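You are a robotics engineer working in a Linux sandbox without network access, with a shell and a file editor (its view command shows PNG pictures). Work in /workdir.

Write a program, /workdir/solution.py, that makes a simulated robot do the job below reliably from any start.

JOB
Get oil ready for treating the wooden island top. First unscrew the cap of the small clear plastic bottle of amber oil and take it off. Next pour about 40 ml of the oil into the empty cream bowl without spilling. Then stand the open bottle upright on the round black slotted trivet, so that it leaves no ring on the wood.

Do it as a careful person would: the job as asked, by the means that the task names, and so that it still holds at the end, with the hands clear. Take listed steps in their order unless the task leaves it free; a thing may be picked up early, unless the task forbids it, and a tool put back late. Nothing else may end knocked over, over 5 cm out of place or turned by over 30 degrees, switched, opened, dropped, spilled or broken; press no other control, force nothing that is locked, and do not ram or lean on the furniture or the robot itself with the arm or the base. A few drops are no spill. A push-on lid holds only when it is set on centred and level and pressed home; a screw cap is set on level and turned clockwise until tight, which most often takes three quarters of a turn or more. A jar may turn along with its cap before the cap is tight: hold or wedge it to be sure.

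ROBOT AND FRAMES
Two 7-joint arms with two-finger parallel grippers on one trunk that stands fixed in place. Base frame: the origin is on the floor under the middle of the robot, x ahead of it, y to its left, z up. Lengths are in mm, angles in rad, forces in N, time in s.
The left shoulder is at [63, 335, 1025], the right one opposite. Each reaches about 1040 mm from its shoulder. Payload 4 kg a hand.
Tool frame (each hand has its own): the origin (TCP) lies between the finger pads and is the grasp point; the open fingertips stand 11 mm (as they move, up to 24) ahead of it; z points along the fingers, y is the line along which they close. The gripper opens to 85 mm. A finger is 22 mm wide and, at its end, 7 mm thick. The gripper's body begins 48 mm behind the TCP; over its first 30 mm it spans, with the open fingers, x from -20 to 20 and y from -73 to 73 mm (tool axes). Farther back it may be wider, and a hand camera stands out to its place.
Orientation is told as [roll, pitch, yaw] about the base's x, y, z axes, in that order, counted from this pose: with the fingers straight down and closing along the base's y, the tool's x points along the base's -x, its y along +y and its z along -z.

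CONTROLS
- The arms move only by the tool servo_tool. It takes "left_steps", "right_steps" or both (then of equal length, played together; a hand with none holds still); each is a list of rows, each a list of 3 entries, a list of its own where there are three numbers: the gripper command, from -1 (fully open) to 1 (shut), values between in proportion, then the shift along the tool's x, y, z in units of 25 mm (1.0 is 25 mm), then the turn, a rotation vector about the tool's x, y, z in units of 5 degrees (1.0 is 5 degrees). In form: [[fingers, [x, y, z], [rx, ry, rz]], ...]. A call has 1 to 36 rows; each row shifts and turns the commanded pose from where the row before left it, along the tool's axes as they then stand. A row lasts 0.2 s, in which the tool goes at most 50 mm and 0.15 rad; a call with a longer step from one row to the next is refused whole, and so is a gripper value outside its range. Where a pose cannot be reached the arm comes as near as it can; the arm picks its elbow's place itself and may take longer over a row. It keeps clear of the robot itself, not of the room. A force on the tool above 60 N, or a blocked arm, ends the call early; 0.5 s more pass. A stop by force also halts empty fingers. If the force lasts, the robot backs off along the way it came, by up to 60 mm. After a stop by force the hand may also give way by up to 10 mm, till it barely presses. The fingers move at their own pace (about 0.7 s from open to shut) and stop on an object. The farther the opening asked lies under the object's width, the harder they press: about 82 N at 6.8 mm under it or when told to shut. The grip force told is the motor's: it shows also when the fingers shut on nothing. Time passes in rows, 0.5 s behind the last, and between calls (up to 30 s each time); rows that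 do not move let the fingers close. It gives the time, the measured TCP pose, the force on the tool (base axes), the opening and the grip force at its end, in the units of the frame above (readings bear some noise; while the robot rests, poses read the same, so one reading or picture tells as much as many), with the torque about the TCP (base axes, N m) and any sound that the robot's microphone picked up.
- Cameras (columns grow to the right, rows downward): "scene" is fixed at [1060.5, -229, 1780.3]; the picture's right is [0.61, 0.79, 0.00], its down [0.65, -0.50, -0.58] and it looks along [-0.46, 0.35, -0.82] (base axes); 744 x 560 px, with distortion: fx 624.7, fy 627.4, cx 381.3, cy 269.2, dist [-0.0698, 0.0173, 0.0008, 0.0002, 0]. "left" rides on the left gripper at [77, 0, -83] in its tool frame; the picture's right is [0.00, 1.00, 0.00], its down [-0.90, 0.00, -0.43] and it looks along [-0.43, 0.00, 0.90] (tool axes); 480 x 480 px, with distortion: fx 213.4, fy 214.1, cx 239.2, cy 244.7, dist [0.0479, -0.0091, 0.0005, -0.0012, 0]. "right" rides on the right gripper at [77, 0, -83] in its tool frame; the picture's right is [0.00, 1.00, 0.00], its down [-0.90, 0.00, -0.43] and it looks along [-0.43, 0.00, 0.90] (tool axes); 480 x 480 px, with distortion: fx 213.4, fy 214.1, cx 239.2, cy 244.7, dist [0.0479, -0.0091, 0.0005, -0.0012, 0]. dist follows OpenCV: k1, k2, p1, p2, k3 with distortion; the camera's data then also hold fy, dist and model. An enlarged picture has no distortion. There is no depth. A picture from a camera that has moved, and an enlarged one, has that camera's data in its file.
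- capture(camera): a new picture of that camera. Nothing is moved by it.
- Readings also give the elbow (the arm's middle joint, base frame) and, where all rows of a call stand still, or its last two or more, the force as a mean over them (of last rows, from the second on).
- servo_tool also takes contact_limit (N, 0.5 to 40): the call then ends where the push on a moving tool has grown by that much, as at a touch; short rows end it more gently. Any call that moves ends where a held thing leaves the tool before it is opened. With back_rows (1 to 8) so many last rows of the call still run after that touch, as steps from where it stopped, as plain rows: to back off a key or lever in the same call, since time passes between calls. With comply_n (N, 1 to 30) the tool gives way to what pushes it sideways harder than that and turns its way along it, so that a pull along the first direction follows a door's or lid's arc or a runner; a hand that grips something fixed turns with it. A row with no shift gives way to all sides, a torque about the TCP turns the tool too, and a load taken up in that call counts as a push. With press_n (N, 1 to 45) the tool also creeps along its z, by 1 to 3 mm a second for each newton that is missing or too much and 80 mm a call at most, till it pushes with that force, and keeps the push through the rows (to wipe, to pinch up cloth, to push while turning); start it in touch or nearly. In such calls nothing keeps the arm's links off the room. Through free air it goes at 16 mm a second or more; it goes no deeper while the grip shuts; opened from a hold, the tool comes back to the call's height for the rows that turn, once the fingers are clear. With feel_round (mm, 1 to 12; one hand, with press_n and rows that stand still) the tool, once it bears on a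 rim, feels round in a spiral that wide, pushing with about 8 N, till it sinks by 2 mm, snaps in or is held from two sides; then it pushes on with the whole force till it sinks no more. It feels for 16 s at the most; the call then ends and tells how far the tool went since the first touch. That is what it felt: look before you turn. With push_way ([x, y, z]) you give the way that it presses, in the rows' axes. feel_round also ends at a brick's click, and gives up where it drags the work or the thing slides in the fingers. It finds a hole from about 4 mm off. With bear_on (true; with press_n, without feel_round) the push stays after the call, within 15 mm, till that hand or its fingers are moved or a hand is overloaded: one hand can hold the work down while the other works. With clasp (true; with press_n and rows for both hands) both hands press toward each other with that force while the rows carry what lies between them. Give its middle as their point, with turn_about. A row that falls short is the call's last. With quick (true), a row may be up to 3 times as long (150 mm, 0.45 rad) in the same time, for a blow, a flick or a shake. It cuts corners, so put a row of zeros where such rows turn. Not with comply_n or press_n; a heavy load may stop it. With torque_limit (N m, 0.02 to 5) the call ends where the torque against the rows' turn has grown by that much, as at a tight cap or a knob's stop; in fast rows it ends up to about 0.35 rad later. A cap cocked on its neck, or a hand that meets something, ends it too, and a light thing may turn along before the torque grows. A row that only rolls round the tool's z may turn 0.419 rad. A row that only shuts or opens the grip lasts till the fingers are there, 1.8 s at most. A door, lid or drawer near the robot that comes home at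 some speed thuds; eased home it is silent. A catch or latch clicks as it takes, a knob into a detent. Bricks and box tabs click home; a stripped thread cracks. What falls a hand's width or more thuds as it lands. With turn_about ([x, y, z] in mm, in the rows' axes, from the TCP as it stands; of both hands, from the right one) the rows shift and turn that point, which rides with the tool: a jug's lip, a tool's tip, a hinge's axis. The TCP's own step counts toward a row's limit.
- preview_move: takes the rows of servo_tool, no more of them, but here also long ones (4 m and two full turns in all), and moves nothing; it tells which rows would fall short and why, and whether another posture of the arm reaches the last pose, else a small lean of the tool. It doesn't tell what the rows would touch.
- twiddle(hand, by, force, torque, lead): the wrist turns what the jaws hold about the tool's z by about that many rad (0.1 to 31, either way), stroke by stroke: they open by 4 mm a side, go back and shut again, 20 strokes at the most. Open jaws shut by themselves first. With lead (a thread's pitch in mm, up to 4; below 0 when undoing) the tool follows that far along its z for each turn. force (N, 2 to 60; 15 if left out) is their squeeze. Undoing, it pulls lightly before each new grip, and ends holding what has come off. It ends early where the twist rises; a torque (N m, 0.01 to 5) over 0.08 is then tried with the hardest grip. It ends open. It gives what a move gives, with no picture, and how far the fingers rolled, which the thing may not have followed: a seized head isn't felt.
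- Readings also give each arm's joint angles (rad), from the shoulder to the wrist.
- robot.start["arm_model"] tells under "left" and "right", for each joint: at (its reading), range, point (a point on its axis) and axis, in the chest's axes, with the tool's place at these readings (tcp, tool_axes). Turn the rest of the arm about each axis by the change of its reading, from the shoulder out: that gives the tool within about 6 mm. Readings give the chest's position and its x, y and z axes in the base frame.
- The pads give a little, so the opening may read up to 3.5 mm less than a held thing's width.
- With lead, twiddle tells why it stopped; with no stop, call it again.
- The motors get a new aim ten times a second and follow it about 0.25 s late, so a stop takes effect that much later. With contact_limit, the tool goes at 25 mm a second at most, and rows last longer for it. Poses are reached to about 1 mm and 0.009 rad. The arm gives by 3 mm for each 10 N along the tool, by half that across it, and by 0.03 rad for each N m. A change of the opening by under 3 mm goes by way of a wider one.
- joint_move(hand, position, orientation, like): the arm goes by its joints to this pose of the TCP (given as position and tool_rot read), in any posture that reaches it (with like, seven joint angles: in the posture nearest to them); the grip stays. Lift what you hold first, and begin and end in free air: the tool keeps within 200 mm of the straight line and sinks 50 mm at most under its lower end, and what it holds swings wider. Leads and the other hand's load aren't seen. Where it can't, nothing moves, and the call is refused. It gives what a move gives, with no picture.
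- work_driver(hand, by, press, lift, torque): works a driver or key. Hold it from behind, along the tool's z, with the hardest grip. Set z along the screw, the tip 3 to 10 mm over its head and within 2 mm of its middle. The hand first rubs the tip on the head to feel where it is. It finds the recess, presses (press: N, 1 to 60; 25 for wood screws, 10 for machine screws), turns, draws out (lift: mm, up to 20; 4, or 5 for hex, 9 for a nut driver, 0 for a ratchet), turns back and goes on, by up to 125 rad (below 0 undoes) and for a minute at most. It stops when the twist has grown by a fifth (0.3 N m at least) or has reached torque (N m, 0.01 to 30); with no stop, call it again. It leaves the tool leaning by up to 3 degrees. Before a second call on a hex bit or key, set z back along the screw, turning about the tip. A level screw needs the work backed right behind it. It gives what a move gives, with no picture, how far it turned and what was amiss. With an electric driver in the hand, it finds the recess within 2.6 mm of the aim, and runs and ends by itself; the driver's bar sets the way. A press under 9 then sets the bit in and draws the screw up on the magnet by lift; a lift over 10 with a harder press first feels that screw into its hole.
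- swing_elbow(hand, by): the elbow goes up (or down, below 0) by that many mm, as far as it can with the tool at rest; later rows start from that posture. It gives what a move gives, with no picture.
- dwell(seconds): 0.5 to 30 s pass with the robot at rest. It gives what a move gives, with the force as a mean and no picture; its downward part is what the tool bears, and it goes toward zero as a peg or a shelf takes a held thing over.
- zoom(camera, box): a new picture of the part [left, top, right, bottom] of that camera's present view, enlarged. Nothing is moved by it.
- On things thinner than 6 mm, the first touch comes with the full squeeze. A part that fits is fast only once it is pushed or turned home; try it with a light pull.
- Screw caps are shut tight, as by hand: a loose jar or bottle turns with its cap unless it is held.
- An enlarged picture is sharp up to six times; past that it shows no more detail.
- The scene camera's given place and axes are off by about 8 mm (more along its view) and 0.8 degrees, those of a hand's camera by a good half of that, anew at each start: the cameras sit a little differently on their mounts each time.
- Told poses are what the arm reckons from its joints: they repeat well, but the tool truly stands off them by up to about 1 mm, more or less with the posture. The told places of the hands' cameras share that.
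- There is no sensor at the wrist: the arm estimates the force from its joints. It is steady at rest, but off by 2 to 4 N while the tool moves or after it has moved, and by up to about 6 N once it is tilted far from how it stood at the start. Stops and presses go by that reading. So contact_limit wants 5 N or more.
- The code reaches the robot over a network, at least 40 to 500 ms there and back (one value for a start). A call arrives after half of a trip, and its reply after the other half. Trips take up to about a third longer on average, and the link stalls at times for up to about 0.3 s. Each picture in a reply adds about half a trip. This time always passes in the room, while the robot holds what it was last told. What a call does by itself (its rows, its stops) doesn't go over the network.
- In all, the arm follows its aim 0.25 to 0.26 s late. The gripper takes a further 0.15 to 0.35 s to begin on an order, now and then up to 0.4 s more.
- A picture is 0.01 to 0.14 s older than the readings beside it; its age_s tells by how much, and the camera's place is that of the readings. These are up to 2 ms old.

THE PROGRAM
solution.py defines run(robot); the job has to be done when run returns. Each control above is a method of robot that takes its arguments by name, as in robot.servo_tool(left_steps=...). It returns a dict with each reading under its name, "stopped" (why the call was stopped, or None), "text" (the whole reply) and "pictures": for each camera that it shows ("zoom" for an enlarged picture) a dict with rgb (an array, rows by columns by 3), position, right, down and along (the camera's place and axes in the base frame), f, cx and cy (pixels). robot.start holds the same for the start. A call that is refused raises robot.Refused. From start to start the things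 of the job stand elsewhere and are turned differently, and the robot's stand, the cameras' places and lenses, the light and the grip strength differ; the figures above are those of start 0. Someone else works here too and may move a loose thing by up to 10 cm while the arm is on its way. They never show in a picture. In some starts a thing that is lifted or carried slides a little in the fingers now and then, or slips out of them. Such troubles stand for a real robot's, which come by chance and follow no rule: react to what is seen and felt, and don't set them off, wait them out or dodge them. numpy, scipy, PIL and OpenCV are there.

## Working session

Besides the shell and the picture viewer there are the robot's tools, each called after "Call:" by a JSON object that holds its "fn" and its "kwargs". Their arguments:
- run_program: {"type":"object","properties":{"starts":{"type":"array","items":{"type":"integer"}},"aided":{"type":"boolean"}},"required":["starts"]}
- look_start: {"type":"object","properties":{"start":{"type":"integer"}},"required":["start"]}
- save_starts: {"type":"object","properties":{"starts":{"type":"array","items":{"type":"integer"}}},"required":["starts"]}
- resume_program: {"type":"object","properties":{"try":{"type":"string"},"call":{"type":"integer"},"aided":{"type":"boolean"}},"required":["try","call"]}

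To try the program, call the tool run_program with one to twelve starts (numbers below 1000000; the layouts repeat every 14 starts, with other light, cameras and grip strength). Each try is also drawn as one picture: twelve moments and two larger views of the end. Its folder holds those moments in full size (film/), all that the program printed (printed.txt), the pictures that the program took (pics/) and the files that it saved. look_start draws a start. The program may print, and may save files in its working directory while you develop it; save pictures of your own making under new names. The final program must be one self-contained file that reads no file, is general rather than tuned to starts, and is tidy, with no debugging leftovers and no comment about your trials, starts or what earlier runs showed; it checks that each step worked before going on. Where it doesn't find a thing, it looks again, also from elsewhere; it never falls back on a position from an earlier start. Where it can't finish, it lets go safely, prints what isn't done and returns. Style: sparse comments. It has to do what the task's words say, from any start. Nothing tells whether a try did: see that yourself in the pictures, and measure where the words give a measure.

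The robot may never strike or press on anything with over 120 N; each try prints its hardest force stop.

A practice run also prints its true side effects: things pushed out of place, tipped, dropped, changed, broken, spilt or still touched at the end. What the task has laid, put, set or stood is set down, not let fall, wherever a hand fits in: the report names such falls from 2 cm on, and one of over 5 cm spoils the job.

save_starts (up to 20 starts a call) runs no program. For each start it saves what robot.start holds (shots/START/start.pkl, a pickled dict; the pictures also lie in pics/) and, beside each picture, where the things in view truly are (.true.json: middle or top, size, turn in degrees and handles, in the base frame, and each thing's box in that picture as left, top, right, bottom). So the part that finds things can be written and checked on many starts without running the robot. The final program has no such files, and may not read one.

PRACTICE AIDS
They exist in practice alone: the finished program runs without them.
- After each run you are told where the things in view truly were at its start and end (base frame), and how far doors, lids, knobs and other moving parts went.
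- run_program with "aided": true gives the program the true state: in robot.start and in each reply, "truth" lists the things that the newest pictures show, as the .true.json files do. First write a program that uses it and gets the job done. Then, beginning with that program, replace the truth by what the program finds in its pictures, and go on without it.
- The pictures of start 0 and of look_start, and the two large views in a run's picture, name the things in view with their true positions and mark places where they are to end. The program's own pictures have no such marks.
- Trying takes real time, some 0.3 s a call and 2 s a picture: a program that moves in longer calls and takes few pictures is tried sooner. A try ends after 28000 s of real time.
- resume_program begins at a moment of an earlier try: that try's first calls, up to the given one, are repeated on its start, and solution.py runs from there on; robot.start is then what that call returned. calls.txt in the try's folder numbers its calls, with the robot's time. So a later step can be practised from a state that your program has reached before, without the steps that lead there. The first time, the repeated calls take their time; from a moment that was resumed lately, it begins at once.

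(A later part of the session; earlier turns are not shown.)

View /tmp/a.png

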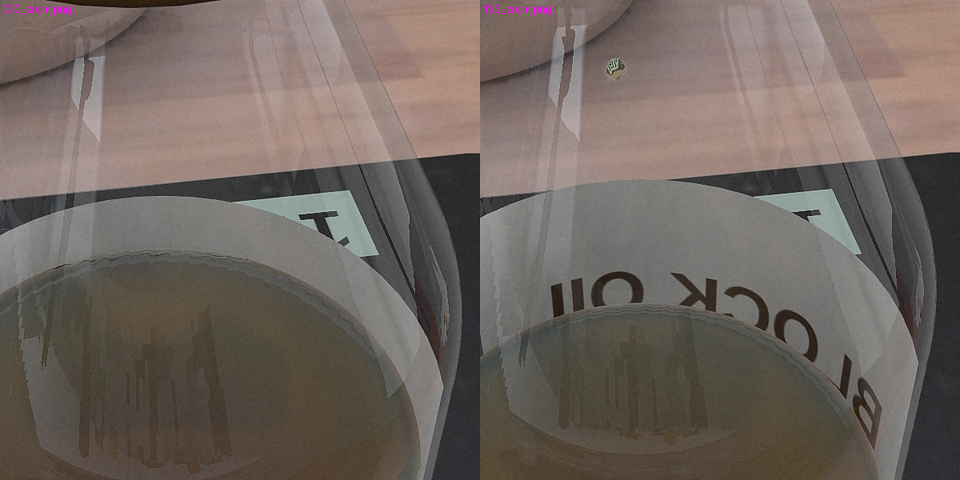

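```bash
cd /workdir/dev; cat p0_head.py p3_arm.py
```

```text
"""Unscrew the oil bottle, pour about 40 ml into the cream bowl and stand the bottle on the trivet.

One hand holds the bottle from the side. The other unscrews the cap, sets it down and then
watches the pool in the bowl, whose radius tells how much has been poured.
Lengths are in mm and angles in rad, in the base frame; heights count from the worktop.
"""
import contextlib
import itertools
import math

import cv2
import numpy as np
from scipy.ndimage import gaussian_filter1d
from scipy.spatial.transform import Rotation

DEG = math.pi / 180
UP = np.array([0.0, 0.0, 1.0])
FINGERS_DOWN = np.diag([-1.0, 1.0, -1.0])

WORKTOP = 915.0
BOTTLE_RADIUS, BOTTLE_HEIGHT, LIP_RADIUS = 27.0, 148.0, 11.0
CAP_RADIUS, CAP_TOP, RING_HEIGHT = 14.8, 151.0, 131.3
RIM_RADIUS, RIM_HEIGHT = 75.4, 67.0
TRIVET_RADIUS, TRIVET_HEIGHT = 90.0, 18.0

WANTED_ML, CLOSE_ENOUGH_ML, ML_PER_DEGREE = 40.0, 3.0, 10.0
DRY_TILT, STEEPEST_TILT = 76.0, 100.0  # degrees
GRIP_HEIGHT, GRIP_DIP, GRIP_WIDTH, MOST_SLIDE = 66.0, 12 * DEG, 47.0, 15.0
CARRY_HEIGHT, CLEAR_TO_THE_RIGHT = 95.0, 380.0
WRIST_TO_TCP, WRIST_REACH = 309.5, 720.0
CAMERA_ON_TOOL = np.array([77.0, 0.0, -83.0])
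OVERVIEWS = [(520, 335, 300, 10, 35), (560, 220, 340, 25, 40), (640, 330, 340, 40, 35)]  # as in Arm.hover


class Trouble(Exception):
    """A step didn't work."""


class Slipped(Trouble):
    """What a hand held has left it."""


# ---------------------------------------------------------------- geometry

def unit(v):
    v = np.asarray(v, float)
    return v / np.linalg.norm(v, axis=-1, keepdims=True)


def level(heading):
    return np.array([math.cos(heading), math.sin(heading), 0.0])


def bearing(v):
    return math.atan2(v[1], v[0])


def apart(a, b):
    return math.hypot(a[0] - b[0], a[1] - b[1])


def wrapped(angle):
    return (angle + math.pi) % (2 * math.pi) - math.pi


def at_height(p, height):
    return np.array([p[0], p[1], WORKTOP + height])


def turn(axis, angle):
    return Rotation.from_rotvec(unit(axis) * angle).as_matrix()


def turn_onto(a, b):
    return turn(np.cross(a, b) + 1e-9, math.acos(np.clip(a @ b, -1, 1)))


def turn_between(r1, r2):
    return Rotation.from_matrix(r1.T @ r2).as_rotvec()


def facing(heading, dip):
    """Tool axes that point toward the heading, dipped below level, with the camera on top."""
    z = level(heading) * math.cos(dip) - UP * math.sin(dip)
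    y = level(heading - math.pi / 2)
    return np.column_stack([np.cross(y, z), y, z])


# ---------------------------------------------------------------- arms

class Arm:
    def __init__(self, robot, readings, side):
        self.robot, self.readings, self.side = robot, readings, side
        self.sign = 1 if side == "left" else -1
        model = robot.start["arm_model"][side]
        self.shoulder = np.array(robot.start["chest position"]) + model["point"][1]
        self.roll_sense = np.sign(np.dot(model["axis"][6], model["tool_axes"][2]))
        self.opening = 85.0
        self.camera_error = np.zeros(3)
        self.calibrated = self.calibrate(robot.start["pictures"][side])

    @property
    def tcp(self):
        return np.array(self.readings[self.side + "_position"], float)

    @property
    def axes(self):
        return Rotation.from_euler("xyz", self.readings[self.side + "_tool_rot"]).as_matrix() @ FINGERS_DOWN

    @property
    def width(self):
        return self.readings[self.side + "_width"]

    def radial(self, point):
        return bearing(point - self.shoulder)

    def stretch(self, point, axes):
        return np.linalg.norm(point - WRIST_TO_TCP * axes[:, 2] - self.shoulder)

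    def call(self, control, **arguments):
        reply = getattr(self.robot, control)(**arguments)
        self.readings.update(reply)
        return reply["stopped"]

    def rows(self, poses):
        point, axes, rows = self.tcp, self.axes, []
        for next_point, next_axes in poses:
            rows.append([1 - self.opening / 42.5, (axes.T @ (next_point - point) / 25).tolist(),
                         (turn_between(axes, next_axes) / (5 * DEG)).tolist()])
            point, axes = next_point, next_axes
        return rows

    def play(self, poses, **options):
        """Run through the poses; returns why the arm stopped early, if it did."""
        rows = self.rows(poses)
        for first in range(0, len(rows), 36):
            stopped = self.call("servo_tool", **{self.side + "_steps": rows[first:first + 36]}, **options)
            if stopped and "left the tool" in stopped:
                raise Slipped(f"the {self.side} hand lost what it held")
            if stopped:
                return stopped
        return None

    def line(self, point, axes=None, step=30.0, turn_step=0.11):
        start, first = self.tcp, self.axes
        swing = np.zeros(3) if axes is None else turn_between(first, axes)
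        count = math.ceil(max(np.linalg.norm(point - start) / step, np.linalg.norm(swing) / turn_step, 1))
        return [(start + (point - start) * part, first @ Rotation.from_rotvec(swing * part).as_matrix())
                for part in np.arange(1, count + 1) / count]

    def follow(self, poses):
        stopped = self.play(poses)
        point, axes = poses[-1]
        if stopped:
            raise Trouble(f"the {self.side} arm was stopped: {stopped}")
        if np.linalg.norm(point - self.tcp) > 12 or np.linalg.norm(turn_between(self.axes, axes)) > 0.08:
            raise Trouble(f"the {self.side} arm fell short of {point.round()}")

    def move(self, point, axes=None, **pace):
        self.follow(self.line(point, axes, **pace))

    def feel(self, point, axes=None, limit=6):
        """Move slowly toward the point; True if something was met on the way."""
        return self.play(self.line(point, axes, step=3.5), contact_limit=limit) is not None

    def fingers(self, opening):
        self.opening = opening
        self.play([(self.tcp, self.axes)])

    def unwind(self):
        """Roll the last joint to the middle of its range."""
        angle = -self.roll_sense * self.readings[self.side + "_joint angles"][6]
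        count = math.ceil(abs(angle) / 0.25) + 1
        self.follow([(self.tcp, self.axes @ turn(UP, angle * k / count)) for k in range(1, count + 1)])

    def hover(self, x, outward, height, inward_degrees, dip_degrees):
        """Go to a pose on the arm's own side."""
        self.move(np.array([x, self.sign * outward, WORKTOP + height]),
                  facing(-self.sign * inward_degrees * DEG, dip_degrees * DEG))

    def park(self):
        self.hover(430, 335, 280, 0, 60)

    def calibrate(self, picture):
        error = camera_error(View(picture), self.tcp, self.axes)
        if error is not None:
            self.camera_error = error
        self.whole_view, self.whole_view_pose = self.view_of(picture), (self.tcp, self.axes)
        return error is not None

    def view_of(self, picture):
        return View(picture, self.axes @ self.camera_error)

    def picture(self):
        return self.robot.capture(camera=self.side)["pictures"][self.side]

    def look(self):
        return self.view_of(self.picture())

    def look_closely(self, point, radius):
        """An enlarged picture of a ball of that radius round the point."""
        view, (tcp, axes) = self.whole_view, self.whole_view_pose
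        point = tcp + axes @ self.axes.T @ (point - self.tcp)
        middle = np.clip(view.project(point), 40, 440)
        half = np.clip(abs(view.project(point + radius * view.axes[:2]) - middle).max(), 40, 240)
        corner = np.clip(middle - half, 0, 480 - 2 * half)
        box = [int(v) for v in (*corner, *(corner + 2 * half))]
        return self.view_of(self.robot.zoom(camera=self.side, box=box)["pictures"]["zoom"])

    def watch(self, thing, other, elsewhere=False):
        """Look steeply down at the thing, aside from the other arm's way to it."""
        options = []
        for steep, distance, aside in itertools.product((58, 53, 48, 43), (400, 450, 520, 600), range(30, 91, 10)):
            away = level(other.radial(thing) + math.pi - self.sign * aside * DEG)
            eye = thing + distance * (away * math.cos(steep * DEG) + UP * math.sin(steep * DEG))
            heading = bearing(-away) + np.clip(wrapped(self.radial(eye) - bearing(-away)), -0.4, 0.4)
            axes = facing(heading, (steep - 22) * DEG)
            point = eye - axes @ CAMERA_ON_TOOL
            stretch, gap = self.stretch(point, axes), abs(np.cross(point - thing, level(other.radial(thing)))[2])
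            excesses = [stretch - WRIST_REACH + 20, 340 - stretch, 200 - gap, -point[1] - CLEAR_TO_THE_RIGHT,
                        90 - np.linalg.norm(point - self.tcp) if elsewhere else 0]
            cost = (np.maximum(excesses, 0).sum() + 0.03 * distance - 0.8 * steep
                    + 10 * abs(wrapped(heading - self.radial(point))))
            options.append((cost, point, axes))
        self.move(*min(options, key=lambda option: option[0])[1:])
```

```bash
cd /workdir/dev; cat p4_job.py
```

```text
# ---------------------------------------------------------------- the job

class Job:
    def __init__(self, robot):
        self.robot = robot
        readings = dict(robot.start)
        self.arms = [Arm(robot, readings, side) for side in ("left", "right")]
        self.holder, self.helper = self.arms
        self.bottle = self.bowl = self.trivet = None
        self.other_bowls = []
        self.neck = cap_outline
        self.ring, self.dip = None, GRIP_DIP  # how the bottle sits in the holder's fingers
        self.has_cap = False
        self.poured = 0.0

    # ---- finding things

    def views(self, arms):
        """Pictures of the worktop from the scene camera and from ever new places of the free hands."""
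        for pose in OVERVIEWS:
            yield View(self.robot.capture(camera="scene")["pictures"]["scene"])
            for arm in arms:
                arm.hover(*pose)
                yield arm.look()

    def search(self, finder, name, first_view, arms):
        for view in itertools.chain([first_view], self.views(arms)):
            found = finder(view)
            if found is not None:
                return found
        raise Trouble(f"the {name} was not found")

    def note_bowl(self, view):
        bowl = find_bowl(view)
        if bowl is not None and apart(bowl, self.bowl) < 150:
            self.bowl = bowl

    def survey(self):
        for arm in self.arms:
            arm.unwind()
            if not arm.calibrated:
                arm.park()
                arm.calibrate(arm.picture())
        scene = View(self.robot.start["pictures"]["scene"])
        self.bottle = self.search(find_bottle, "bottle", scene, self.arms)
        self.bowl = self.search(find_bowl, "cream bowl", scene, self.arms)
        self.trivet = self.search(find_trivet, "trivet", scene, self.arms)

        def spare_reach(arm):
            return min(945 - apart(self.bowl, arm.shoulder), 1060 - apart(self.trivet, arm.shoulder),
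                       1010 - apart(self.bottle, arm.shoulder))

        self.helper, self.holder = sorted(self.arms, key=spare_reach)
        print('holder', self.holder.side, self.bottle, self.bowl, self.trivet, [a.camera_error for a in self.arms])  # DEV
        self.other_bowls = [bowl for bowl in find_any_bowls(scene) if apart(bowl, self.bowl) > 100]
        self.note_bowl(self.holder.whole_view)
        self.helper.park()

    # ---- the bottle in the hand

    def on_bottle(self, height):
        """The point of the held bottle's axis at that height, in the tool's frame."""
        return self.ring + (height - RING_HEIGHT) * facing(0, self.dip)[2]

    def bottle_point(self, height):
        return self.holder.tcp + self.holder.axes @ self.on_bottle(height)

    def upright(self, foot, heading):
        axes = facing(heading, self.dip)
        return foot - axes @ self.on_bottle(0), axes

    def slide(self):
        return -self.on_bottle(GRIP_HEIGHT) @ facing(0, self.dip)[2]

    def check_hold(self, *outlines):
        """Measure how the bottle sits in the fingers now, and which of the outlines its neck has."""
        arm = self.holder
        if arm.width < GRIP_WIDTH + 1:
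            raise Slipped("the bottle slipped out of the fingers")
        for radius in (45, 60):
            view = arm.look_closely(self.bottle_point(RING_HEIGHT - 5), radius)
            fits = [(*fit_held_neck(view, outline, arm.tcp, arm.axes, self.ring, self.dip), outline)
                    for outline in outlines or [self.neck]]
            ring, dip, share, outline = max(fits, key=lambda fit: fit[2])
            print('  hold', ring, '%.1f' % (dip / DEG), ['%.2f' % f[2] for f in fits], arm.width)  # DEV
            if share > 0.55:
                self.ring, self.dip, self.neck = ring, dip, outline
                return True
        return False

    def carry(self, point, axes=None):
        self.holder.move(point, axes, step=20, turn_step=0.07)
        return self.check_hold()

    def lower_onto(self, spot, heading):
        """Lower the bottle till it stands on the spot; False if nothing bears it there."""
        arm = self.holder
        if self.bottle_point(0)[2] > spot[2] + 15:
            arm.move(*self.upright(spot + 15 * UP, heading), step=15)
        for _ in range(3):
            touched = arm.feel(*self.upright(spot - 9 * UP, heading))
            print('  down', touched, self.bottle_point(0) - spot)  # DEV
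            if not touched or self.bottle_point(0)[2] < spot[2] + 6:
                return touched
            self.check_hold()
        return False

    def release(self):
        arm, self.ring = self.holder, None
        arm.fingers(85)
        arm.move(arm.tcp - 90 * arm.axes[:, 2], step=15)

    # ---- taking the bottle

    def approach_heading(self):
        """The heading from which the open hand reaches the bottle with most room."""
        arm, grip = self.holder, at_height(self.bottle, GRIP_HEIGHT)

        def cost(heading):
            axes, way = facing(heading, GRIP_DIP), level(heading)
            total = 25 * abs(heading - arm.radial(grip))
            total += 2 * max(arm.stretch(grip, axes) - WRIST_REACH + 10, 0)
            total += max(290 - arm.stretch(grip - 115 * axes[:, 2], axes), 0)
            for bowl in (self.bowl, *self.other_bowls):
                for back, room in ((0, 140), (60, 165), (120, 165), (200, 165), (280, 140)):
                    total += max(room - apart(bowl, grip - back * way), 0)
            return total

        return min(arm.radial(grip) + np.arange(-85, 86, 5) * DEG, key=cost)

    def face_bottle(self):
        """Hover behind the bottle till it is seen where it was expected; returns the hand's heading."""
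        arm = self.holder
        if arm.axes[2, 2] < -0.5:
            # Raising the fingers in line with the arm keeps the wrist from flipping over.
            heading, distance = arm.radial(self.bottle), max(apart(self.bottle, arm.shoulder) - 130, 580)
            arm.move(at_height(arm.shoulder + distance * level(heading), 215), facing(heading, GRIP_DIP))
        arm.move(at_height(arm.tcp, 215))
        for _ in range(4):
            heading = self.approach_heading()
            arm.move(at_height(self.bottle, 215) - 130 * level(heading), facing(heading, 18 * DEG))
            view, expected = arm.look(), self.bottle
            self.note_bowl(view)
            self.bottle = self.search(find_bottle, "bottle", view, [self.helper])
            print('  lookout', self.bottle, '%.0f %.0f' % (heading / DEG, arm.radial(self.bottle) / DEG), self.bowl)  # DEV
            if self.helper.tcp[0] > 450:
                self.helper.park()
            if apart(expected, self.bottle) < 50 and abs(self.approach_heading() - heading) < 12 * DEG:
                break
        return heading

    def sight_cap(self, reach):
        """Update the bottle's place from a close look at its cap; False if the cap isn't there."""
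        view = self.holder.look_closely(at_height(self.bottle, 138), 25 + reach)
        foot, share = fit_neck(view, cap_outline, at_height(self.bottle, 0), reach)
        print('  cap', foot, '%.2f' % share)  # DEV
        if share > 0.5 and abs(foot[2] - WORKTOP) < 8:
            self.bottle = foot
            return True
        return False

    def close_in(self, heading):
        """Put the open fingers round the bottle, looking again at each stage."""
        arm, axes = self.holder, facing(heading, GRIP_DIP)
        if not self.sight_cap(18):
            return False
        for back in (120, 48, 0):
            if arm.play(arm.line(at_height(self.bottle, GRIP_HEIGHT) - back * axes[:, 2], axes, step=18)):
                return False
            if not self.sight_cap(12):
                return False
        if apart(self.bottle, arm.tcp) > 3:
            arm.move(at_height(self.bottle, GRIP_HEIGHT), axes, step=6)
        return True

    def lift(self):
        """Grip the bottle and raise it; False if it didn't come along properly."""
        arm = self.holder
        arm.fingers(GRIP_WIDTH)
        if not GRIP_WIDTH + 2 < arm.width < 2 * BOTTLE_RADIUS + 3 or not self.sight_cap(6):
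            return False
        self.ring, self.dip = (self.bottle + RING_HEIGHT * UP - arm.tcp) @ arm.axes, GRIP_DIP
        for rise in (30, CARRY_HEIGHT - 30):
            arm.move(arm.tcp + rise * UP, step=12)
            if not self.check_hold() or self.slide() > MOST_SLIDE:
                self.put_back()
                return False
        return True

    def put_back(self):
        if self.bottle_point(0)[2] > WORKTOP + 4:
            spot, heading = at_height(self.bottle, 0), bearing(self.holder.axes[:, 2])
            if apart(spot, self.bottle_point(0)) > 30:
                heading = self.approach_heading()
                self.carry(*self.upright(spot + CARRY_HEIGHT * UP, heading))
            self.lower_onto(spot, heading)

    def take_bottle(self):
        for _ in range(6):
            try:
                if self.close_in(self.face_bottle()) and self.lift():
                    return
            except Slipped as slip:
                print(slip)
            self.back_off()
        raise Trouble("the bottle could not be taken")

    def back_off(self):
        arm, self.ring = self.holder, None
        arm.fingers(85)
        arm.move(arm.tcp - max(120 - apart(arm.tcp, self.bottle), 1) * arm.axes[:, 2], step=15)

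    # ---- the cap

    def present_bottle(self):
        """Hold the bottle between the arms, leaning toward the helper."""
        holder, helper = self.holder, self.helper
        place = np.array([650.0, -40.0 * holder.sign, WORKTOP + CARRY_HEIGHT + GRIP_HEIGHT])
        axes = turn(level(helper.radial(place) - math.pi / 2), 18 * DEG) @ facing(holder.radial(place), self.dip)
        self.carry(place - axes @ self.on_bottle(GRIP_HEIGHT), axes)

    def fetch_bottle(self):
        for _ in range(3):
            self.take_bottle()
            try:
                self.present_bottle()
                if self.slide() <= MOST_SLIDE:
                    return
                self.put_back()
            except Slipped as slip:
                print(slip)
            self.back_off()
        raise Trouble("the bottle keeps sliding in the fingers")

    def unscrew(self):
        helper = self.helper
        for _ in range(4):
            top = self.bottle_point(CAP_TOP)
            axis = unit(top - self.bottle_point(0))
            axes = turn_onto(UP, axis) @ facing(helper.radial(top), 90 * DEG)
            helper.move(top + 48 * axis, axes)
            helper.opening = 48
            helper.move(top + 9 * axis, axes, step=10)
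            stopped = helper.call("twiddle", hand=helper.side, by=-12, force=40, torque=2.0, lead=-3)
            print('  twiddle', stopped, helper.width, helper.readings['strokes'])  # DEV
            self.has_cap = abs(helper.width - 2 * CAP_RADIUS) < 2.5 and self.draw_cap(axis)
            if not self.has_cap:
                helper.fingers(48)
                helper.move(helper.tcp + 45 * axis, step=10)
            self.check_hold(cap_outline, ring_outline)
            helper.unwind()
            if self.neck is ring_outline:
                helper.hover(600, 250, 215, 0, 60)
                return
            if self.has_cap:
                raise Trouble("the open neck can't be seen")
        raise Trouble("the cap doesn't come off")

    def draw_cap(self, axis):
        self.helper.opening = 24
        try:
            return not self.helper.feel(self.helper.tcp + 45 * axis, limit=12)
        except Slipped:
            return False

    def free_spots(self, view):
        """Bare spots of the worktop within the helper's reach, those with most room first."""
        wood, reach = view.wood(), distance_map(self.helper.shoulder)
        bare = np.minimum(seen_mean(view, wood, 0, 0, 48, 1), seen_mean(view, wood, RIM_HEIGHT, 0, 40, 1))
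        allowed = ((reach > 450) & (reach < 660) & (GRID[..., 1] > -CLEAR_TO_THE_RIGHT)
                   & (distance_map(self.bottle) > 70) & (distance_map(self.bowl) > 180))
        for part in (0.5, 0.75, 1.0):
            allowed &= distance_map(self.holder.shoulder + part * (self.holder.tcp - self.holder.shoulder)) > 230
        return peaks(allowed * (bare + 0.1 * seen_mean(view, wood, 0, 50, 110)), 0.93, 80)

    def put_cap_down(self):
        arm = self.helper
        for outward in (250, 120, 340):
            arm.hover(600, outward, 215, 0, 60)
            for spot in self.free_spots(arm.look())[:2]:
                axes = facing(arm.radial(spot), 90 * DEG)
                arm.move(spot + 135 * UP, axes)
                arm.move(spot + 45 * UP, axes, step=20)
                touched = arm.feel(spot + 18 * UP, axes)
                if touched and arm.tcp[2] > WORKTOP + 33:
                    touched = arm.feel(spot + 18 * UP, axes)
                print('  cap spot', spot, touched, arm.tcp)  # DEV
                if touched and arm.tcp[2] <= WORKTOP + 33:
                    arm.fingers(55)
                    self.has_cap = False
                arm.move(spot + 135 * UP, axes)
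                if not self.has_cap:
                    return
        raise Trouble("there is no free spot for the cap")

    def open_bottle(self):
        try:
            self.unscrew()
            self.carry(*self.pouring(0))
            if self.has_cap:
                self.put_cap_down()
        except Slipped:
            if self.holder.width < GRIP_WIDTH + 1:
                raise
            self.has_cap = False
            print("The cap slipped out of the fingers.")
        self.helper.opening = 85
        self.helper.park()

    # ---- pouring

    def pouring(self, tilt):
        """The holder's pose at that tilt: beside the bowl when upright, the lip over its middle from 50 degrees on."""
        arm = self.holder
        way = level(-arm.sign * 60 * DEG)
        axes = turn(np.cross(UP, way), tilt * DEG) @ facing(0, self.dip)
        spin = turn(UP, arm.radial(self.bowl) + arm.sign * 0.08 - bearing(axes[:, 2]))
        lip_on_tool = self.on_bottle(BOTTLE_HEIGHT) + LIP_RADIUS * facing(0, self.dip).T @ way
        height = max(125, 100 + 148 * math.cos(tilt * DEG) + 16 * math.sin(tilt * DEG) - 0.7 * max(tilt - 55, 0))
        lip = at_height(self.bowl, height) - spin @ way * (15 + 150 * ramp(tilt, 50, 0))
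        return lip - spin @ axes @ lip_on_tool, spin @ axes

    def tilt(self):
        return math.acos(np.clip(self.holder.axes[2] @ facing(0, self.dip)[2], -1, 1)) / DEG

    def tilt_to(self, tilt, step):
        tilts = np.linspace(self.tilt(), tilt, math.ceil(abs(tilt - self.tilt()) / step) + 2)[1:]
        self.holder.follow([self.pouring(t) for t in tilts])

    def locate(self, finder, fitter, name, place):
        """Watch a round thing with the helper's camera and measure where it stands."""
        for attempt in range(4):
            self.helper.watch(place, self.holder, elsewhere=attempt > 1)
            expected, watching = place, self.helper.tcp
            place = self.search(finder, name, self.helper.look_closely(place + 30 * UP, 215), [self.helper])
            print('  found', name, place)  # DEV
            if apart(place, expected) < 60 and apart(self.helper.tcp, watching) < 1:
                foot = self.sight(fitter, place)[1]
                if foot is not None:
                    return foot
        raise Trouble(f"the {name} can't be seen clearly")

    def sight(self, fitter, place):
        """A close view of a round thing, and its foot (None if it is no longer there)."""
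        view = self.helper.look_closely(place + 30 * UP, 115)
        foot, share = fitter(view, at_height(place, 0))
        print('  ', fitter.__name__, foot, '%.2f' % share)  # DEV
        return view, foot if share > 0.45 and abs(foot[2] - WORKTOP) < 12 else None

    def settled_pool(self):
        """What the bowl holds once the oil has stopped running; None if the bowl is gone."""
        readings = []
        while len(readings) < 10:
            self.holder.call("dwell", seconds=4)
            view, bowl = self.sight(fit_bowl, self.bowl)
            if bowl is None:
                return None
            poured, running = read_pool(view, bowl)
            print('  tilt %.2f' % self.tilt(), poured, running, self.holder.readings['time'])  # DEV
            readings.append(poured)
            if poured == 0:
                break
            if not running and len(readings) > 2 and None not in readings[-2:] and abs(poured - readings[-2]) < 0.6:
                break
        return next((poured for poured in reversed(readings) if poured is not None), None)

    def dose(self):
        """Tilt step by step, letting the flow die down after each; False if the pool is lost from sight."""
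        while self.poured < WANTED_ML - CLOSE_ENOUGH_ML:
            tilt = self.tilt() + np.clip((WANTED_ML - self.poured) / ML_PER_DEGREE, 0.35, 2.2)
            if tilt > STEEPEST_TILT:
                raise Trouble("too little oil shows in the bowl")
            self.tilt_to(tilt, 0.7)
            poured = self.settled_pool()
            if poured is None:
                return False
            self.poured = poured
        return True

    def right_bottle(self):
        if self.tilt() > DRY_TILT:
            self.tilt_to(70, 3)
            self.holder.call("dwell", seconds=2)
        self.tilt_to(0, 3)

    def pour(self):
        for _ in range(3):
            self.bowl = self.locate(find_bowl, fit_bowl, "cream bowl", self.bowl)
            self.carry(*self.pouring(0))
            self.tilt_to(DRY_TILT - 6, 3)
            self.check_hold()
            bowl = self.sight(fit_bowl, self.bowl)[1]
            if bowl is not None:
                self.bowl = bowl
                self.tilt_to(DRY_TILT, 1.5)
            done = bowl is not None and self.dose()
            self.right_bottle()
            print('  POURED', self.poured, read_pool(*self.sight(fit_bowl, self.bowl)))  # DEV
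            if done:
                return
        raise Trouble("the oil in the bowl can't be measured")

    # ---- the trivet

    def trivet_spot(self):
        """The trivet's middle, or as near to it as the holder reaches."""
        heading = self.holder.radial(self.trivet)
        beyond = max(apart(self.trivet, self.holder.shoulder) - 1022, 0)
        if beyond > TRIVET_RADIUS - BOTTLE_RADIUS - 5:
            raise Trouble("the trivet is out of reach")
        return at_height(self.trivet, TRIVET_HEIGHT) - beyond * level(heading), heading

    def trivet_stayed(self):
        trivet = self.sight(fit_trivet, self.trivet)[1]
        return trivet is not None and apart(trivet, self.trivet) < 10

    def stand_on_trivet(self):
        holder = self.holder
        self.helper.park()
        for _ in range(4):
            heading, distance = holder.radial(self.trivet), max(apart(self.trivet, holder.shoulder) - 190, 620)
            self.carry(*self.upright(at_height(holder.shoulder + distance * level(heading), CARRY_HEIGHT), heading))
            self.trivet = self.locate(find_trivet, fit_trivet, "trivet", self.trivet)
            spot, heading = self.trivet_spot()
            self.carry(*self.upright(at_height(spot, CARRY_HEIGHT), heading))
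            if self.trivet_stayed() and self.lower_onto(spot, heading) and self.trivet_stayed():
                break
            holder.move(*self.upright(at_height(spot, CARRY_HEIGHT), heading), step=15)
        else:
            raise Trouble("the bottle could not be lowered onto the trivet")
        self.release()
        foot, share = fit_neck(holder.look_closely(spot + RING_HEIGHT * UP, 45), ring_outline, spot, 18)
        print('  standing', foot - spot, '%.2f' % share)  # DEV
        holder.move(holder.tcp + 120 * UP - 60 * level(heading))
        if share < 0.4 or abs(foot[2] - spot[2]) > 8:
            raise Trouble("the bottle isn't seen standing on the trivet")

    # ---- giving up

    def free_helper(self):
        arm = self.helper
        if self.has_cap:
            self.put_cap_down()
        arm.fingers(85)
        arm.move(at_height(arm.tcp, max(arm.tcp[2] - WORKTOP + 50, 215)))
        arm.park()

    def free_holder(self):
        if self.ring is None:
            return
        if self.holder.width > GRIP_WIDTH + 1:
            if self.tilt() > 30:
                self.right_bottle()
            if self.neck is ring_outline:
                with contextlib.suppress(Trouble):
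                    self.stand_on_trivet()
            if self.ring is None:
                return
            self.put_back()
        self.release()


def run(robot):
    job = Job(robot)
    steps = [("find the bottle, bowl and trivet", job.survey), ("pick the bottle up", job.fetch_bottle),
             ("take the cap off", job.open_bottle), ("pour the oil", job.pour),
             ("stand the bottle on the trivet", job.stand_on_trivet)]
    try:
        while steps:
            steps[0][1]()
            steps.pop(0)
    except (Trouble, robot.Refused) as trouble:
        print(f"Stopped: {trouble}. Not done: {'; '.join(name for name, _ in steps)}.")
        for let_go in (job.free_helper, job.free_holder):
            try:
                let_go()
            except (Trouble, robot.Refused) as further:
                print(f"While letting go: {further}.")
    else:
        print(f"Done: the cap is off, {job.poured:.0f} ml are in the bowl and the bottle stands on the trivet.")
```

```bash
cd /workdir/dev; cat dev_tail.py; cat dev_extra.py; cat try.sh build.sh brief.sh show.sh; cat joints.py; cat base.py | head -90
```

```text
# ---- development logging (not part of the final program)
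np.set_printoptions(precision=1, suppress=True, linewidth=170)
_run = run


class _Spy:
    def __init__(self, robot):
        self._r, self.n, self.last = robot, 0, {}
        self.start, self.Refused = robot.start, robot.Refused
        self._truth(robot.start)

    def _truth(self, reply):
        for o in reply.get('truth') or []:
            if o['name'] in ('block oil bottle', 'prep bowl', 'lid') or o['name'] == 'trivet' and 'top' in o:
                c = np.array(o.get('top', o.get('centre')))
                if o['name'] not in self.last or (o['name'] in ('prep bowl', 'trivet') or self.n < 22) and o['name'] != 'lid' and np.abs(c - self.last[o['name']]).max() > 1.5:
                    print('    [truth]', o['name'], c, o.get('tilt'))
                self.last[o['name']] = c

    def __getattr__(self, name):
        def f(**kw):
            reply = getattr(self._r, name)(**kw)
            self.n += 1
            side = 'left' if 'left_steps' in kw or kw.get('hand') == 'left' else 'right'
            if 'time' in reply and side + '_joint angles' in reply:
                with open('log.txt', 'a') as fh:
                    fh.write('%d %s t=%s %s %s q=%s F=%s w=%s %s | %s\n' % (self.n, name, reply['time'], side, reply[side + '_position'], reply[side + '_joint angles'], reply[side + '_force'], reply[side + '_width'], reply['stopped'], [l for l in reply['text'].split('\n') if 'sound' in l or 'short' in l]))
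            else:
                with open('log.txt', 'a') as fh:
                    fh.write('%d %s %s %s\n' % (self.n, name, kw, [(o['name'], o.get('top', o.get('centre')), o.get('tilt')) for o in reply.get('truth') or [] if o['name'] in ('block oil bottle', 'lid')]))
            self._truth(reply)
            return reply
        return f


def print(*a):
    with open('out.txt', 'a') as fh:
        fh.write(' '.join(str(x) for x in a) + '\n')


def run(robot):
    try:
        _run(_Spy(robot))
    except Exception:
        import traceback, sys
        print(traceback.format_exc()[-700:])
        sys.stdout.write('EXC ' + traceback.format_exc()[-160:])


_normal = _run


def _steps(job):
    h = job.holder
    job.carry(*job.pouring(0))
    job.tilt_to(60, 3)
    out = []
    for k in range(8):
        t = job.tilt(); job.tilt_to(t + 0.6, 0.7); h.call('dwell', seconds=1); out.append(job.tilt() - t)
    print('ABS', np.round(out, 2).tolist()); out = []
    for k in range(8):
        t = job.tilt(); axis = h.axes @ facing(0, job.dip)[2]; r = turn(np.cross(UP, axis), 0.6 * DEG); lip = job.bottle_point(148)
        h.move(lip + r @ (h.tcp - lip), r @ h.axes); h.call('dwell', seconds=1); out.append(job.tilt() - t)
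    print('REL', np.round(out, 2).tolist()); out = []
    for k in range(6):
        t = job.tilt(); axis = h.axes @ facing(0, job.dip)[2]; r = turn(np.cross(UP, axis), 0.25 * DEG); lip = job.bottle_point(148)
        h.move(lip + r @ (h.tcp - lip), r @ h.axes); a = job.tilt() - t; h.call('dwell', seconds=1); out.append((a, job.tilt() - t))
    print('SMALL', np.round(out, 2).tolist())
    job.tilt_to(0, 3)


def _weigh(job):
    h = job.holder
    job.helper.park()
    spot = np.array([935.0, -465, 933]); heading = h.radial(spot)
    job.carry(*job.upright(at_height(spot, 95), heading))
    job.lower_onto(spot, heading)
    h.fingers(85)
    h.call('dwell', seconds=3)
    h.look_closely(np.array([1040.0, -500, 933]), 55)
    print('WEIGHED', job.poured, job.robot.n)
    h.fingers(GRIP_WIDTH)
    job.carry(h.tcp + 80 * UP)
    job.carry(*job.pouring(0))


def _run(robot):
    global WANTED_ML
    b = [o for o in robot.start['truth'] if o['name'] == 'block oil bottle'][0]['centre']
    if abs(b[0] - 758) + abs(b[1] + 54) < 5:
        job = Job(robot)
        job.survey(); job.fetch_bottle(); job.open_bottle()
        _weigh(job)
        for WANTED_ML in (25, 42):
            if job.poured:
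                job.locate = lambda *a: job.bowl
                job.helper.watch(job.bowl, job.holder)
            job.pour()
            _weigh(job)
    elif abs(b[0] - 705) + abs(b[1] - 40) < 5:
        job = Job(robot)
        job.survey(); job.fetch_bottle(); job.open_bottle()
        _steps(job)
    else:
        _normal(robot)
#!/bin/bash
cd /workdir/dev; ./build.sh; cat sol.py dev_tail.py > ../solution.py; python3 -m pyflakes ../solution.py 2>/dev/null; python3 -c "import ast;ast.parse(open('../solution.py').read())"
#!/bin/bash
cd /workdir/dev; cat p[0-9]_*.py > sol.py; [ -n "$1" ] && grep -v '# DEV$' sol.py > $1; true
#!/bin/bash
for d in /workdir/runs/$1_start*; do n=${d##*/}; echo "$n looks=$(grep -c lookout $d/out.txt) tw=$(grep -c twiddle $d/out.txt) lasthold=$(grep hold\  $d/out.txt | tail -1 | sed 's/  */ /g' | cut -c7-32) | $(grep ' tilt ' $d/out.txt | awk '{v[$2]=$3; c[$2]++; if(!($2 in s)){s[$2]=1;o[n++]=$2}} END{for(i=0;i<n;i++) if(v[o[i]]!="0.0") printf "%s:%.1f(%d) ",o[i],v[o[i]],c[o[i]]}') | $(grep -v '^ \|holder' $d/out.txt | grep -v ^Done | cut -c1-100 | tr '\n' ';')"; done
#!/bin/bash
# show.sh run_folder : compact out.txt
grep -v "fit_bowl\|  pool\|truth" /workdir/runs/$1/out.txt | cut -c1-130 | sed 's/array//g; s/np.float64//; s/  */ /g' | awk '/ tilt /{printf "%s:%.1f%s ",($2==l?"":$2),$3,substr($4,1,1);l=$2;t=1;next} {if(t)print "";t=0;print}'
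import sys,glob,re,numpy as np
np.set_printoptions(precision=1,suppress=True,linewidth=200)
for d in sorted(glob.glob('/workdir/runs/%s_start*'%sys.argv[1])):
    Q={'left':[],'right':[]}
    for l in list(open(d+'/log.txt'))[2:]:
        m=re.match(r'\d+ (\w+) t=\S+ (\w+) \[.*?\] q=(\[.*?\])',l)
        if m and m[1]=='servo_tool': Q[m[2]].append(eval(m[3]))
    print(d[-11:],*[(k[0],abs(np.array(q))[:,[0,2,4,6]].max(0),np.array(q)[:,1].min().round(2),np.array(q)[:,3].max().round(2)) for k,q in Q.items()])
import math
import numpy as np
from scipy.spatial.transform import Rotation

DOWN = np.diag([-1.0, 1.0, -1.0])
UP = np.array([0.0, 0.0, 1.0])

def unit(v):
    v = np.asarray(v, float)
    return v / np.linalg.norm(v)

def turn(axis, angle):
    x, y, z = axis
    k = np.array([[0, -z, y], [z, 0, -x], [-y, x, 0]], float)
    return np.eye(3) + math.sin(angle) * k + (1 - math.cos(angle)) * (k @ k)

def rotvec(r):
    return Rotation.from_matrix(r).as_rotvec()

def from_rpy(rpy):
    return Rotation.from_euler("xyz", rpy).as_matrix() @ DOWN

def to_rpy(r):
    import warnings
    with warnings.catch_warnings():
        warnings.simplefilter('ignore')
        return Rotation.from_matrix(r @ DOWN).as_euler("xyz").tolist()

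def facing(heading, dip):
    """Tool axes with z toward the heading, dipped below level, and the camera on top."""
    z = np.array([math.cos(heading) * math.cos(dip), math.sin(heading) * math.cos(dip), -math.sin(dip)])
    y = np.array([math.sin(heading), -math.cos(heading), 0.0])
    return np.column_stack([np.cross(y, z), y, z])

class Chain:
    def __init__(self, model, chest, axes):
        axes = np.array(axes, float).T
        self.at = np.array(model["at"])
        self.lo, self.hi = np.array(model["range"]).T
        self.points = np.array(model["point"]) @ axes.T + chest
        self.axes = np.array([unit(a) for a in model["axis"]]) @ axes.T
        self.tcp = axes @ model["tcp"] + chest
        self.rot = Rotation.from_matrix(axes @ np.array(model["tool_axes"]).T).as_matrix()

    def forward(self, q):
        r, t = np.eye(3), np.zeros(3)
        points, axes = [], []
        for p, a, d in zip(self.points, self.axes, q - self.at):
            points.append(r @ p + t)
            axes.append(r @ a)
            s = turn(a, d)
            t = t + r @ (p - s @ p)
            r = r @ s
        return r @ self.tcp + t, r @ self.rot, np.array(points), np.array(axes)

    def solve(self, p, r, q, iters=60, rest=None):
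        q = np.array(q, float)
        for _ in range(iters):
            tp, tr, pts, axs = self.forward(q)
            e = np.r_[(p - tp) / 300, rotvec(r @ tr.T)]
            if np.abs(e).max() < 2e-3:
                return q
            j = np.vstack([np.cross(axs, tp - pts).T / 300, axs.T])
            dq = j.T @ np.linalg.solve(j @ j.T + 2e-3 * np.eye(6), e)
            q = np.clip(q + dq * min(1, 0.4 / np.abs(dq).max()), self.lo + 0.03, self.hi - 0.03)
        return None
```

```bash
cd /workdir/dev; ./show.sh 015_start23 | cut -c1-200 | head -60; python3 joints.py 015
```

```text
holder left [484. 4. 915.] [732. 220. 915.] [ 652. -212. 915.] [([-5. , 2.1, 1.7]), ([-4.6, -0.1, 1.4])]
 lookout [496. -4. 915.] -3 -38 [740. 212. 915.]
 lookout [504. -12. 915.] -73 -38 [740. 212. 915.]
 cap [498.7 -3.7 913.7] 0.86
 cap [498.3 -0.1 915.3] 0.66
 cap [499.1 -2.2 914.5] 0.75
 cap [499.3 -3.6 913.9] 0.51
 cap [498.6 -2.9 914.2] 0.62
 hold [ 62.8 2.3 -10.2] 11.8 ['0.66'] 53.2
 hold [ 63.3 1.6 -11.5] 11.2 ['0.63'] 53.2
 hold [ 63.5 1.8 -13.1] 10.6 ['0.81'] 53.2
 twiddle it has come off its thread and is still held 29.2 3
 hold [ 64.4 1.7 -11.2] 10.4 ['0.30', '0.88'] 53.2
 hold [ 63.7 1.1 -11.7] 10.1 ['0.75'] 52.1
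 cap spot [624. -20. 915.] True [624.9 -20.5 938.8]
 found cream bowl [744. 212. 915.]
 hold [ 64. 1.5 -12.2] 9.9 ['0.75'] 52.1
 hold [ 64.8 0.8 -10.9] 10.6 ['0.89'] 51.6
77.88:0.0F 80.26:0.0F 82.23:6.4F :7.0T :7.1T :7.0T :7.1T :7.1T :7.1T :7.1T :7.0T :7.1T 84.74:19.3T :22.0T :22.4T :35.7F :35.8F :36.0F :36.1F :36.1F 85.26:47.0T :38.9F :39.1F 
 POURED 39.12342509398783 ((39.03836911491837), np.False_)
 hold [ 64.2 0.7 -11. ] 10.4 ['0.89'] 51.6
 found trivet [ 664. -220. 915.]
 fit_trivet [ 662.4 -221.7 917.6] 1.00
Stopped: the left arm fell short of [ 662. -221. 1076.]. Not done: stand the bottle on the trivet.
 hold [ 63.9 1. -11.6] 10.1 ['0.93'] 51.6
 found trivet [ 664. -220. 915.]
 fit_trivet [ 662.4 -222. 917.6] 1.00
 hold [63.9 0.7 -9.7] 10.6 ['0.78'] 51.6
 down True [-0.5 -0.5 -0.8]
015_start14 ('l', array([0.7, 0.4, 1.6, 0.4]), np.float64(0.14), np.float64(2.39)) ('r', array([0.9, 0.7, 0.5, 2.6]), np.float64(-0.34), np.float64(1.72))
015_start15 ('l', array([0.7, 0.5, 1.3, 0.9]), np.float64(0.3), np.float64(2.22)) ('r', array([1.5, 2.5, 1.8, 2.7]), np.float64(-0.28), np.float64(1.74))
015_start16 ('l', array([0.6, 0.4, 0.8, 0.8]), np.float64(0.4), np.float64(2.2)) ('r', array([0.5, 0.6, 0.8, 2.7]), np.float64(-0.26), np.float64(1.72))
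015_start17 ('l', array([0.6, 0.4, 1.5, 0.8]), np.float64(0.16), np.float64(2.36)) ('r', array([1.6, 2.5, 1.5, 2.7]), np.float64(-0.27), np.float64(1.74))
015_start18 ('l', array([0.6, 0.6, 1. , 0.9]), np.float64(0.37), np.float64(2.05)) ('r', array([1.6, 2.5, 1.7, 2.7]), np.float64(-0.25), np.float64(1.73))
015_start19 ('l', array([0.8, 0.8, 0.5, 2.8]), np.float64(-0.31), np.float64(2.05)) ('r', array([0.4, 0.3, 0.8, 0.9]), np.float64(0.26), np.float64(2.24))
015_start20 ('l', array([1.1, 1.2, 1.7, 0.9]), np.float64(0.19), np.float64(2.42)) ('r', array([0.8, 0.6, 0.4, 2.8]), np.float64(-0.32), np.float64(2.01))
015_start21 ('l', array([0.7, 0.5, 0.8, 0.8]), np.float64(0.34), np.float64(2.18)) ('r', array([1.6, 2.5, 1.5, 2.8]), np.float64(-0.32), np.float64(1.87))
015_start22 ('l', array([1.4, 0.7, 1.4, 0.8]), np.float64(0.15), np.float64(2.35)) ('r', array([0.6, 0.6, 0.8, 2.7]), np.float64(-0.27), np.float64(1.72))
015_start23 ('l', array([3.1, 2.8, 1.8, 1.7]), np.float64(-1.46), np.float64(2.29)) ('r', array([0.6, 0.4, 0.4, 2.7]), np.float64(-0.44), np.float64(2.11))
015_start24 ('l', array([1.4, 0.9, 1.3, 0.8]), np.float64(0.13), np.float64(2.41)) ('r', array([1.5, 2.5, 1.6, 2.8]), np.float64(-0.3), np.float64(1.87))
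015_start26 ('l', array([0.9, 0.6, 1.6, 0.6]), np.float64(0.13), np.float64(2.35)) ('r', array([0.7, 0.8, 0.4, 2.8]), np.float64(-0.26), np.float64(1.91))
```

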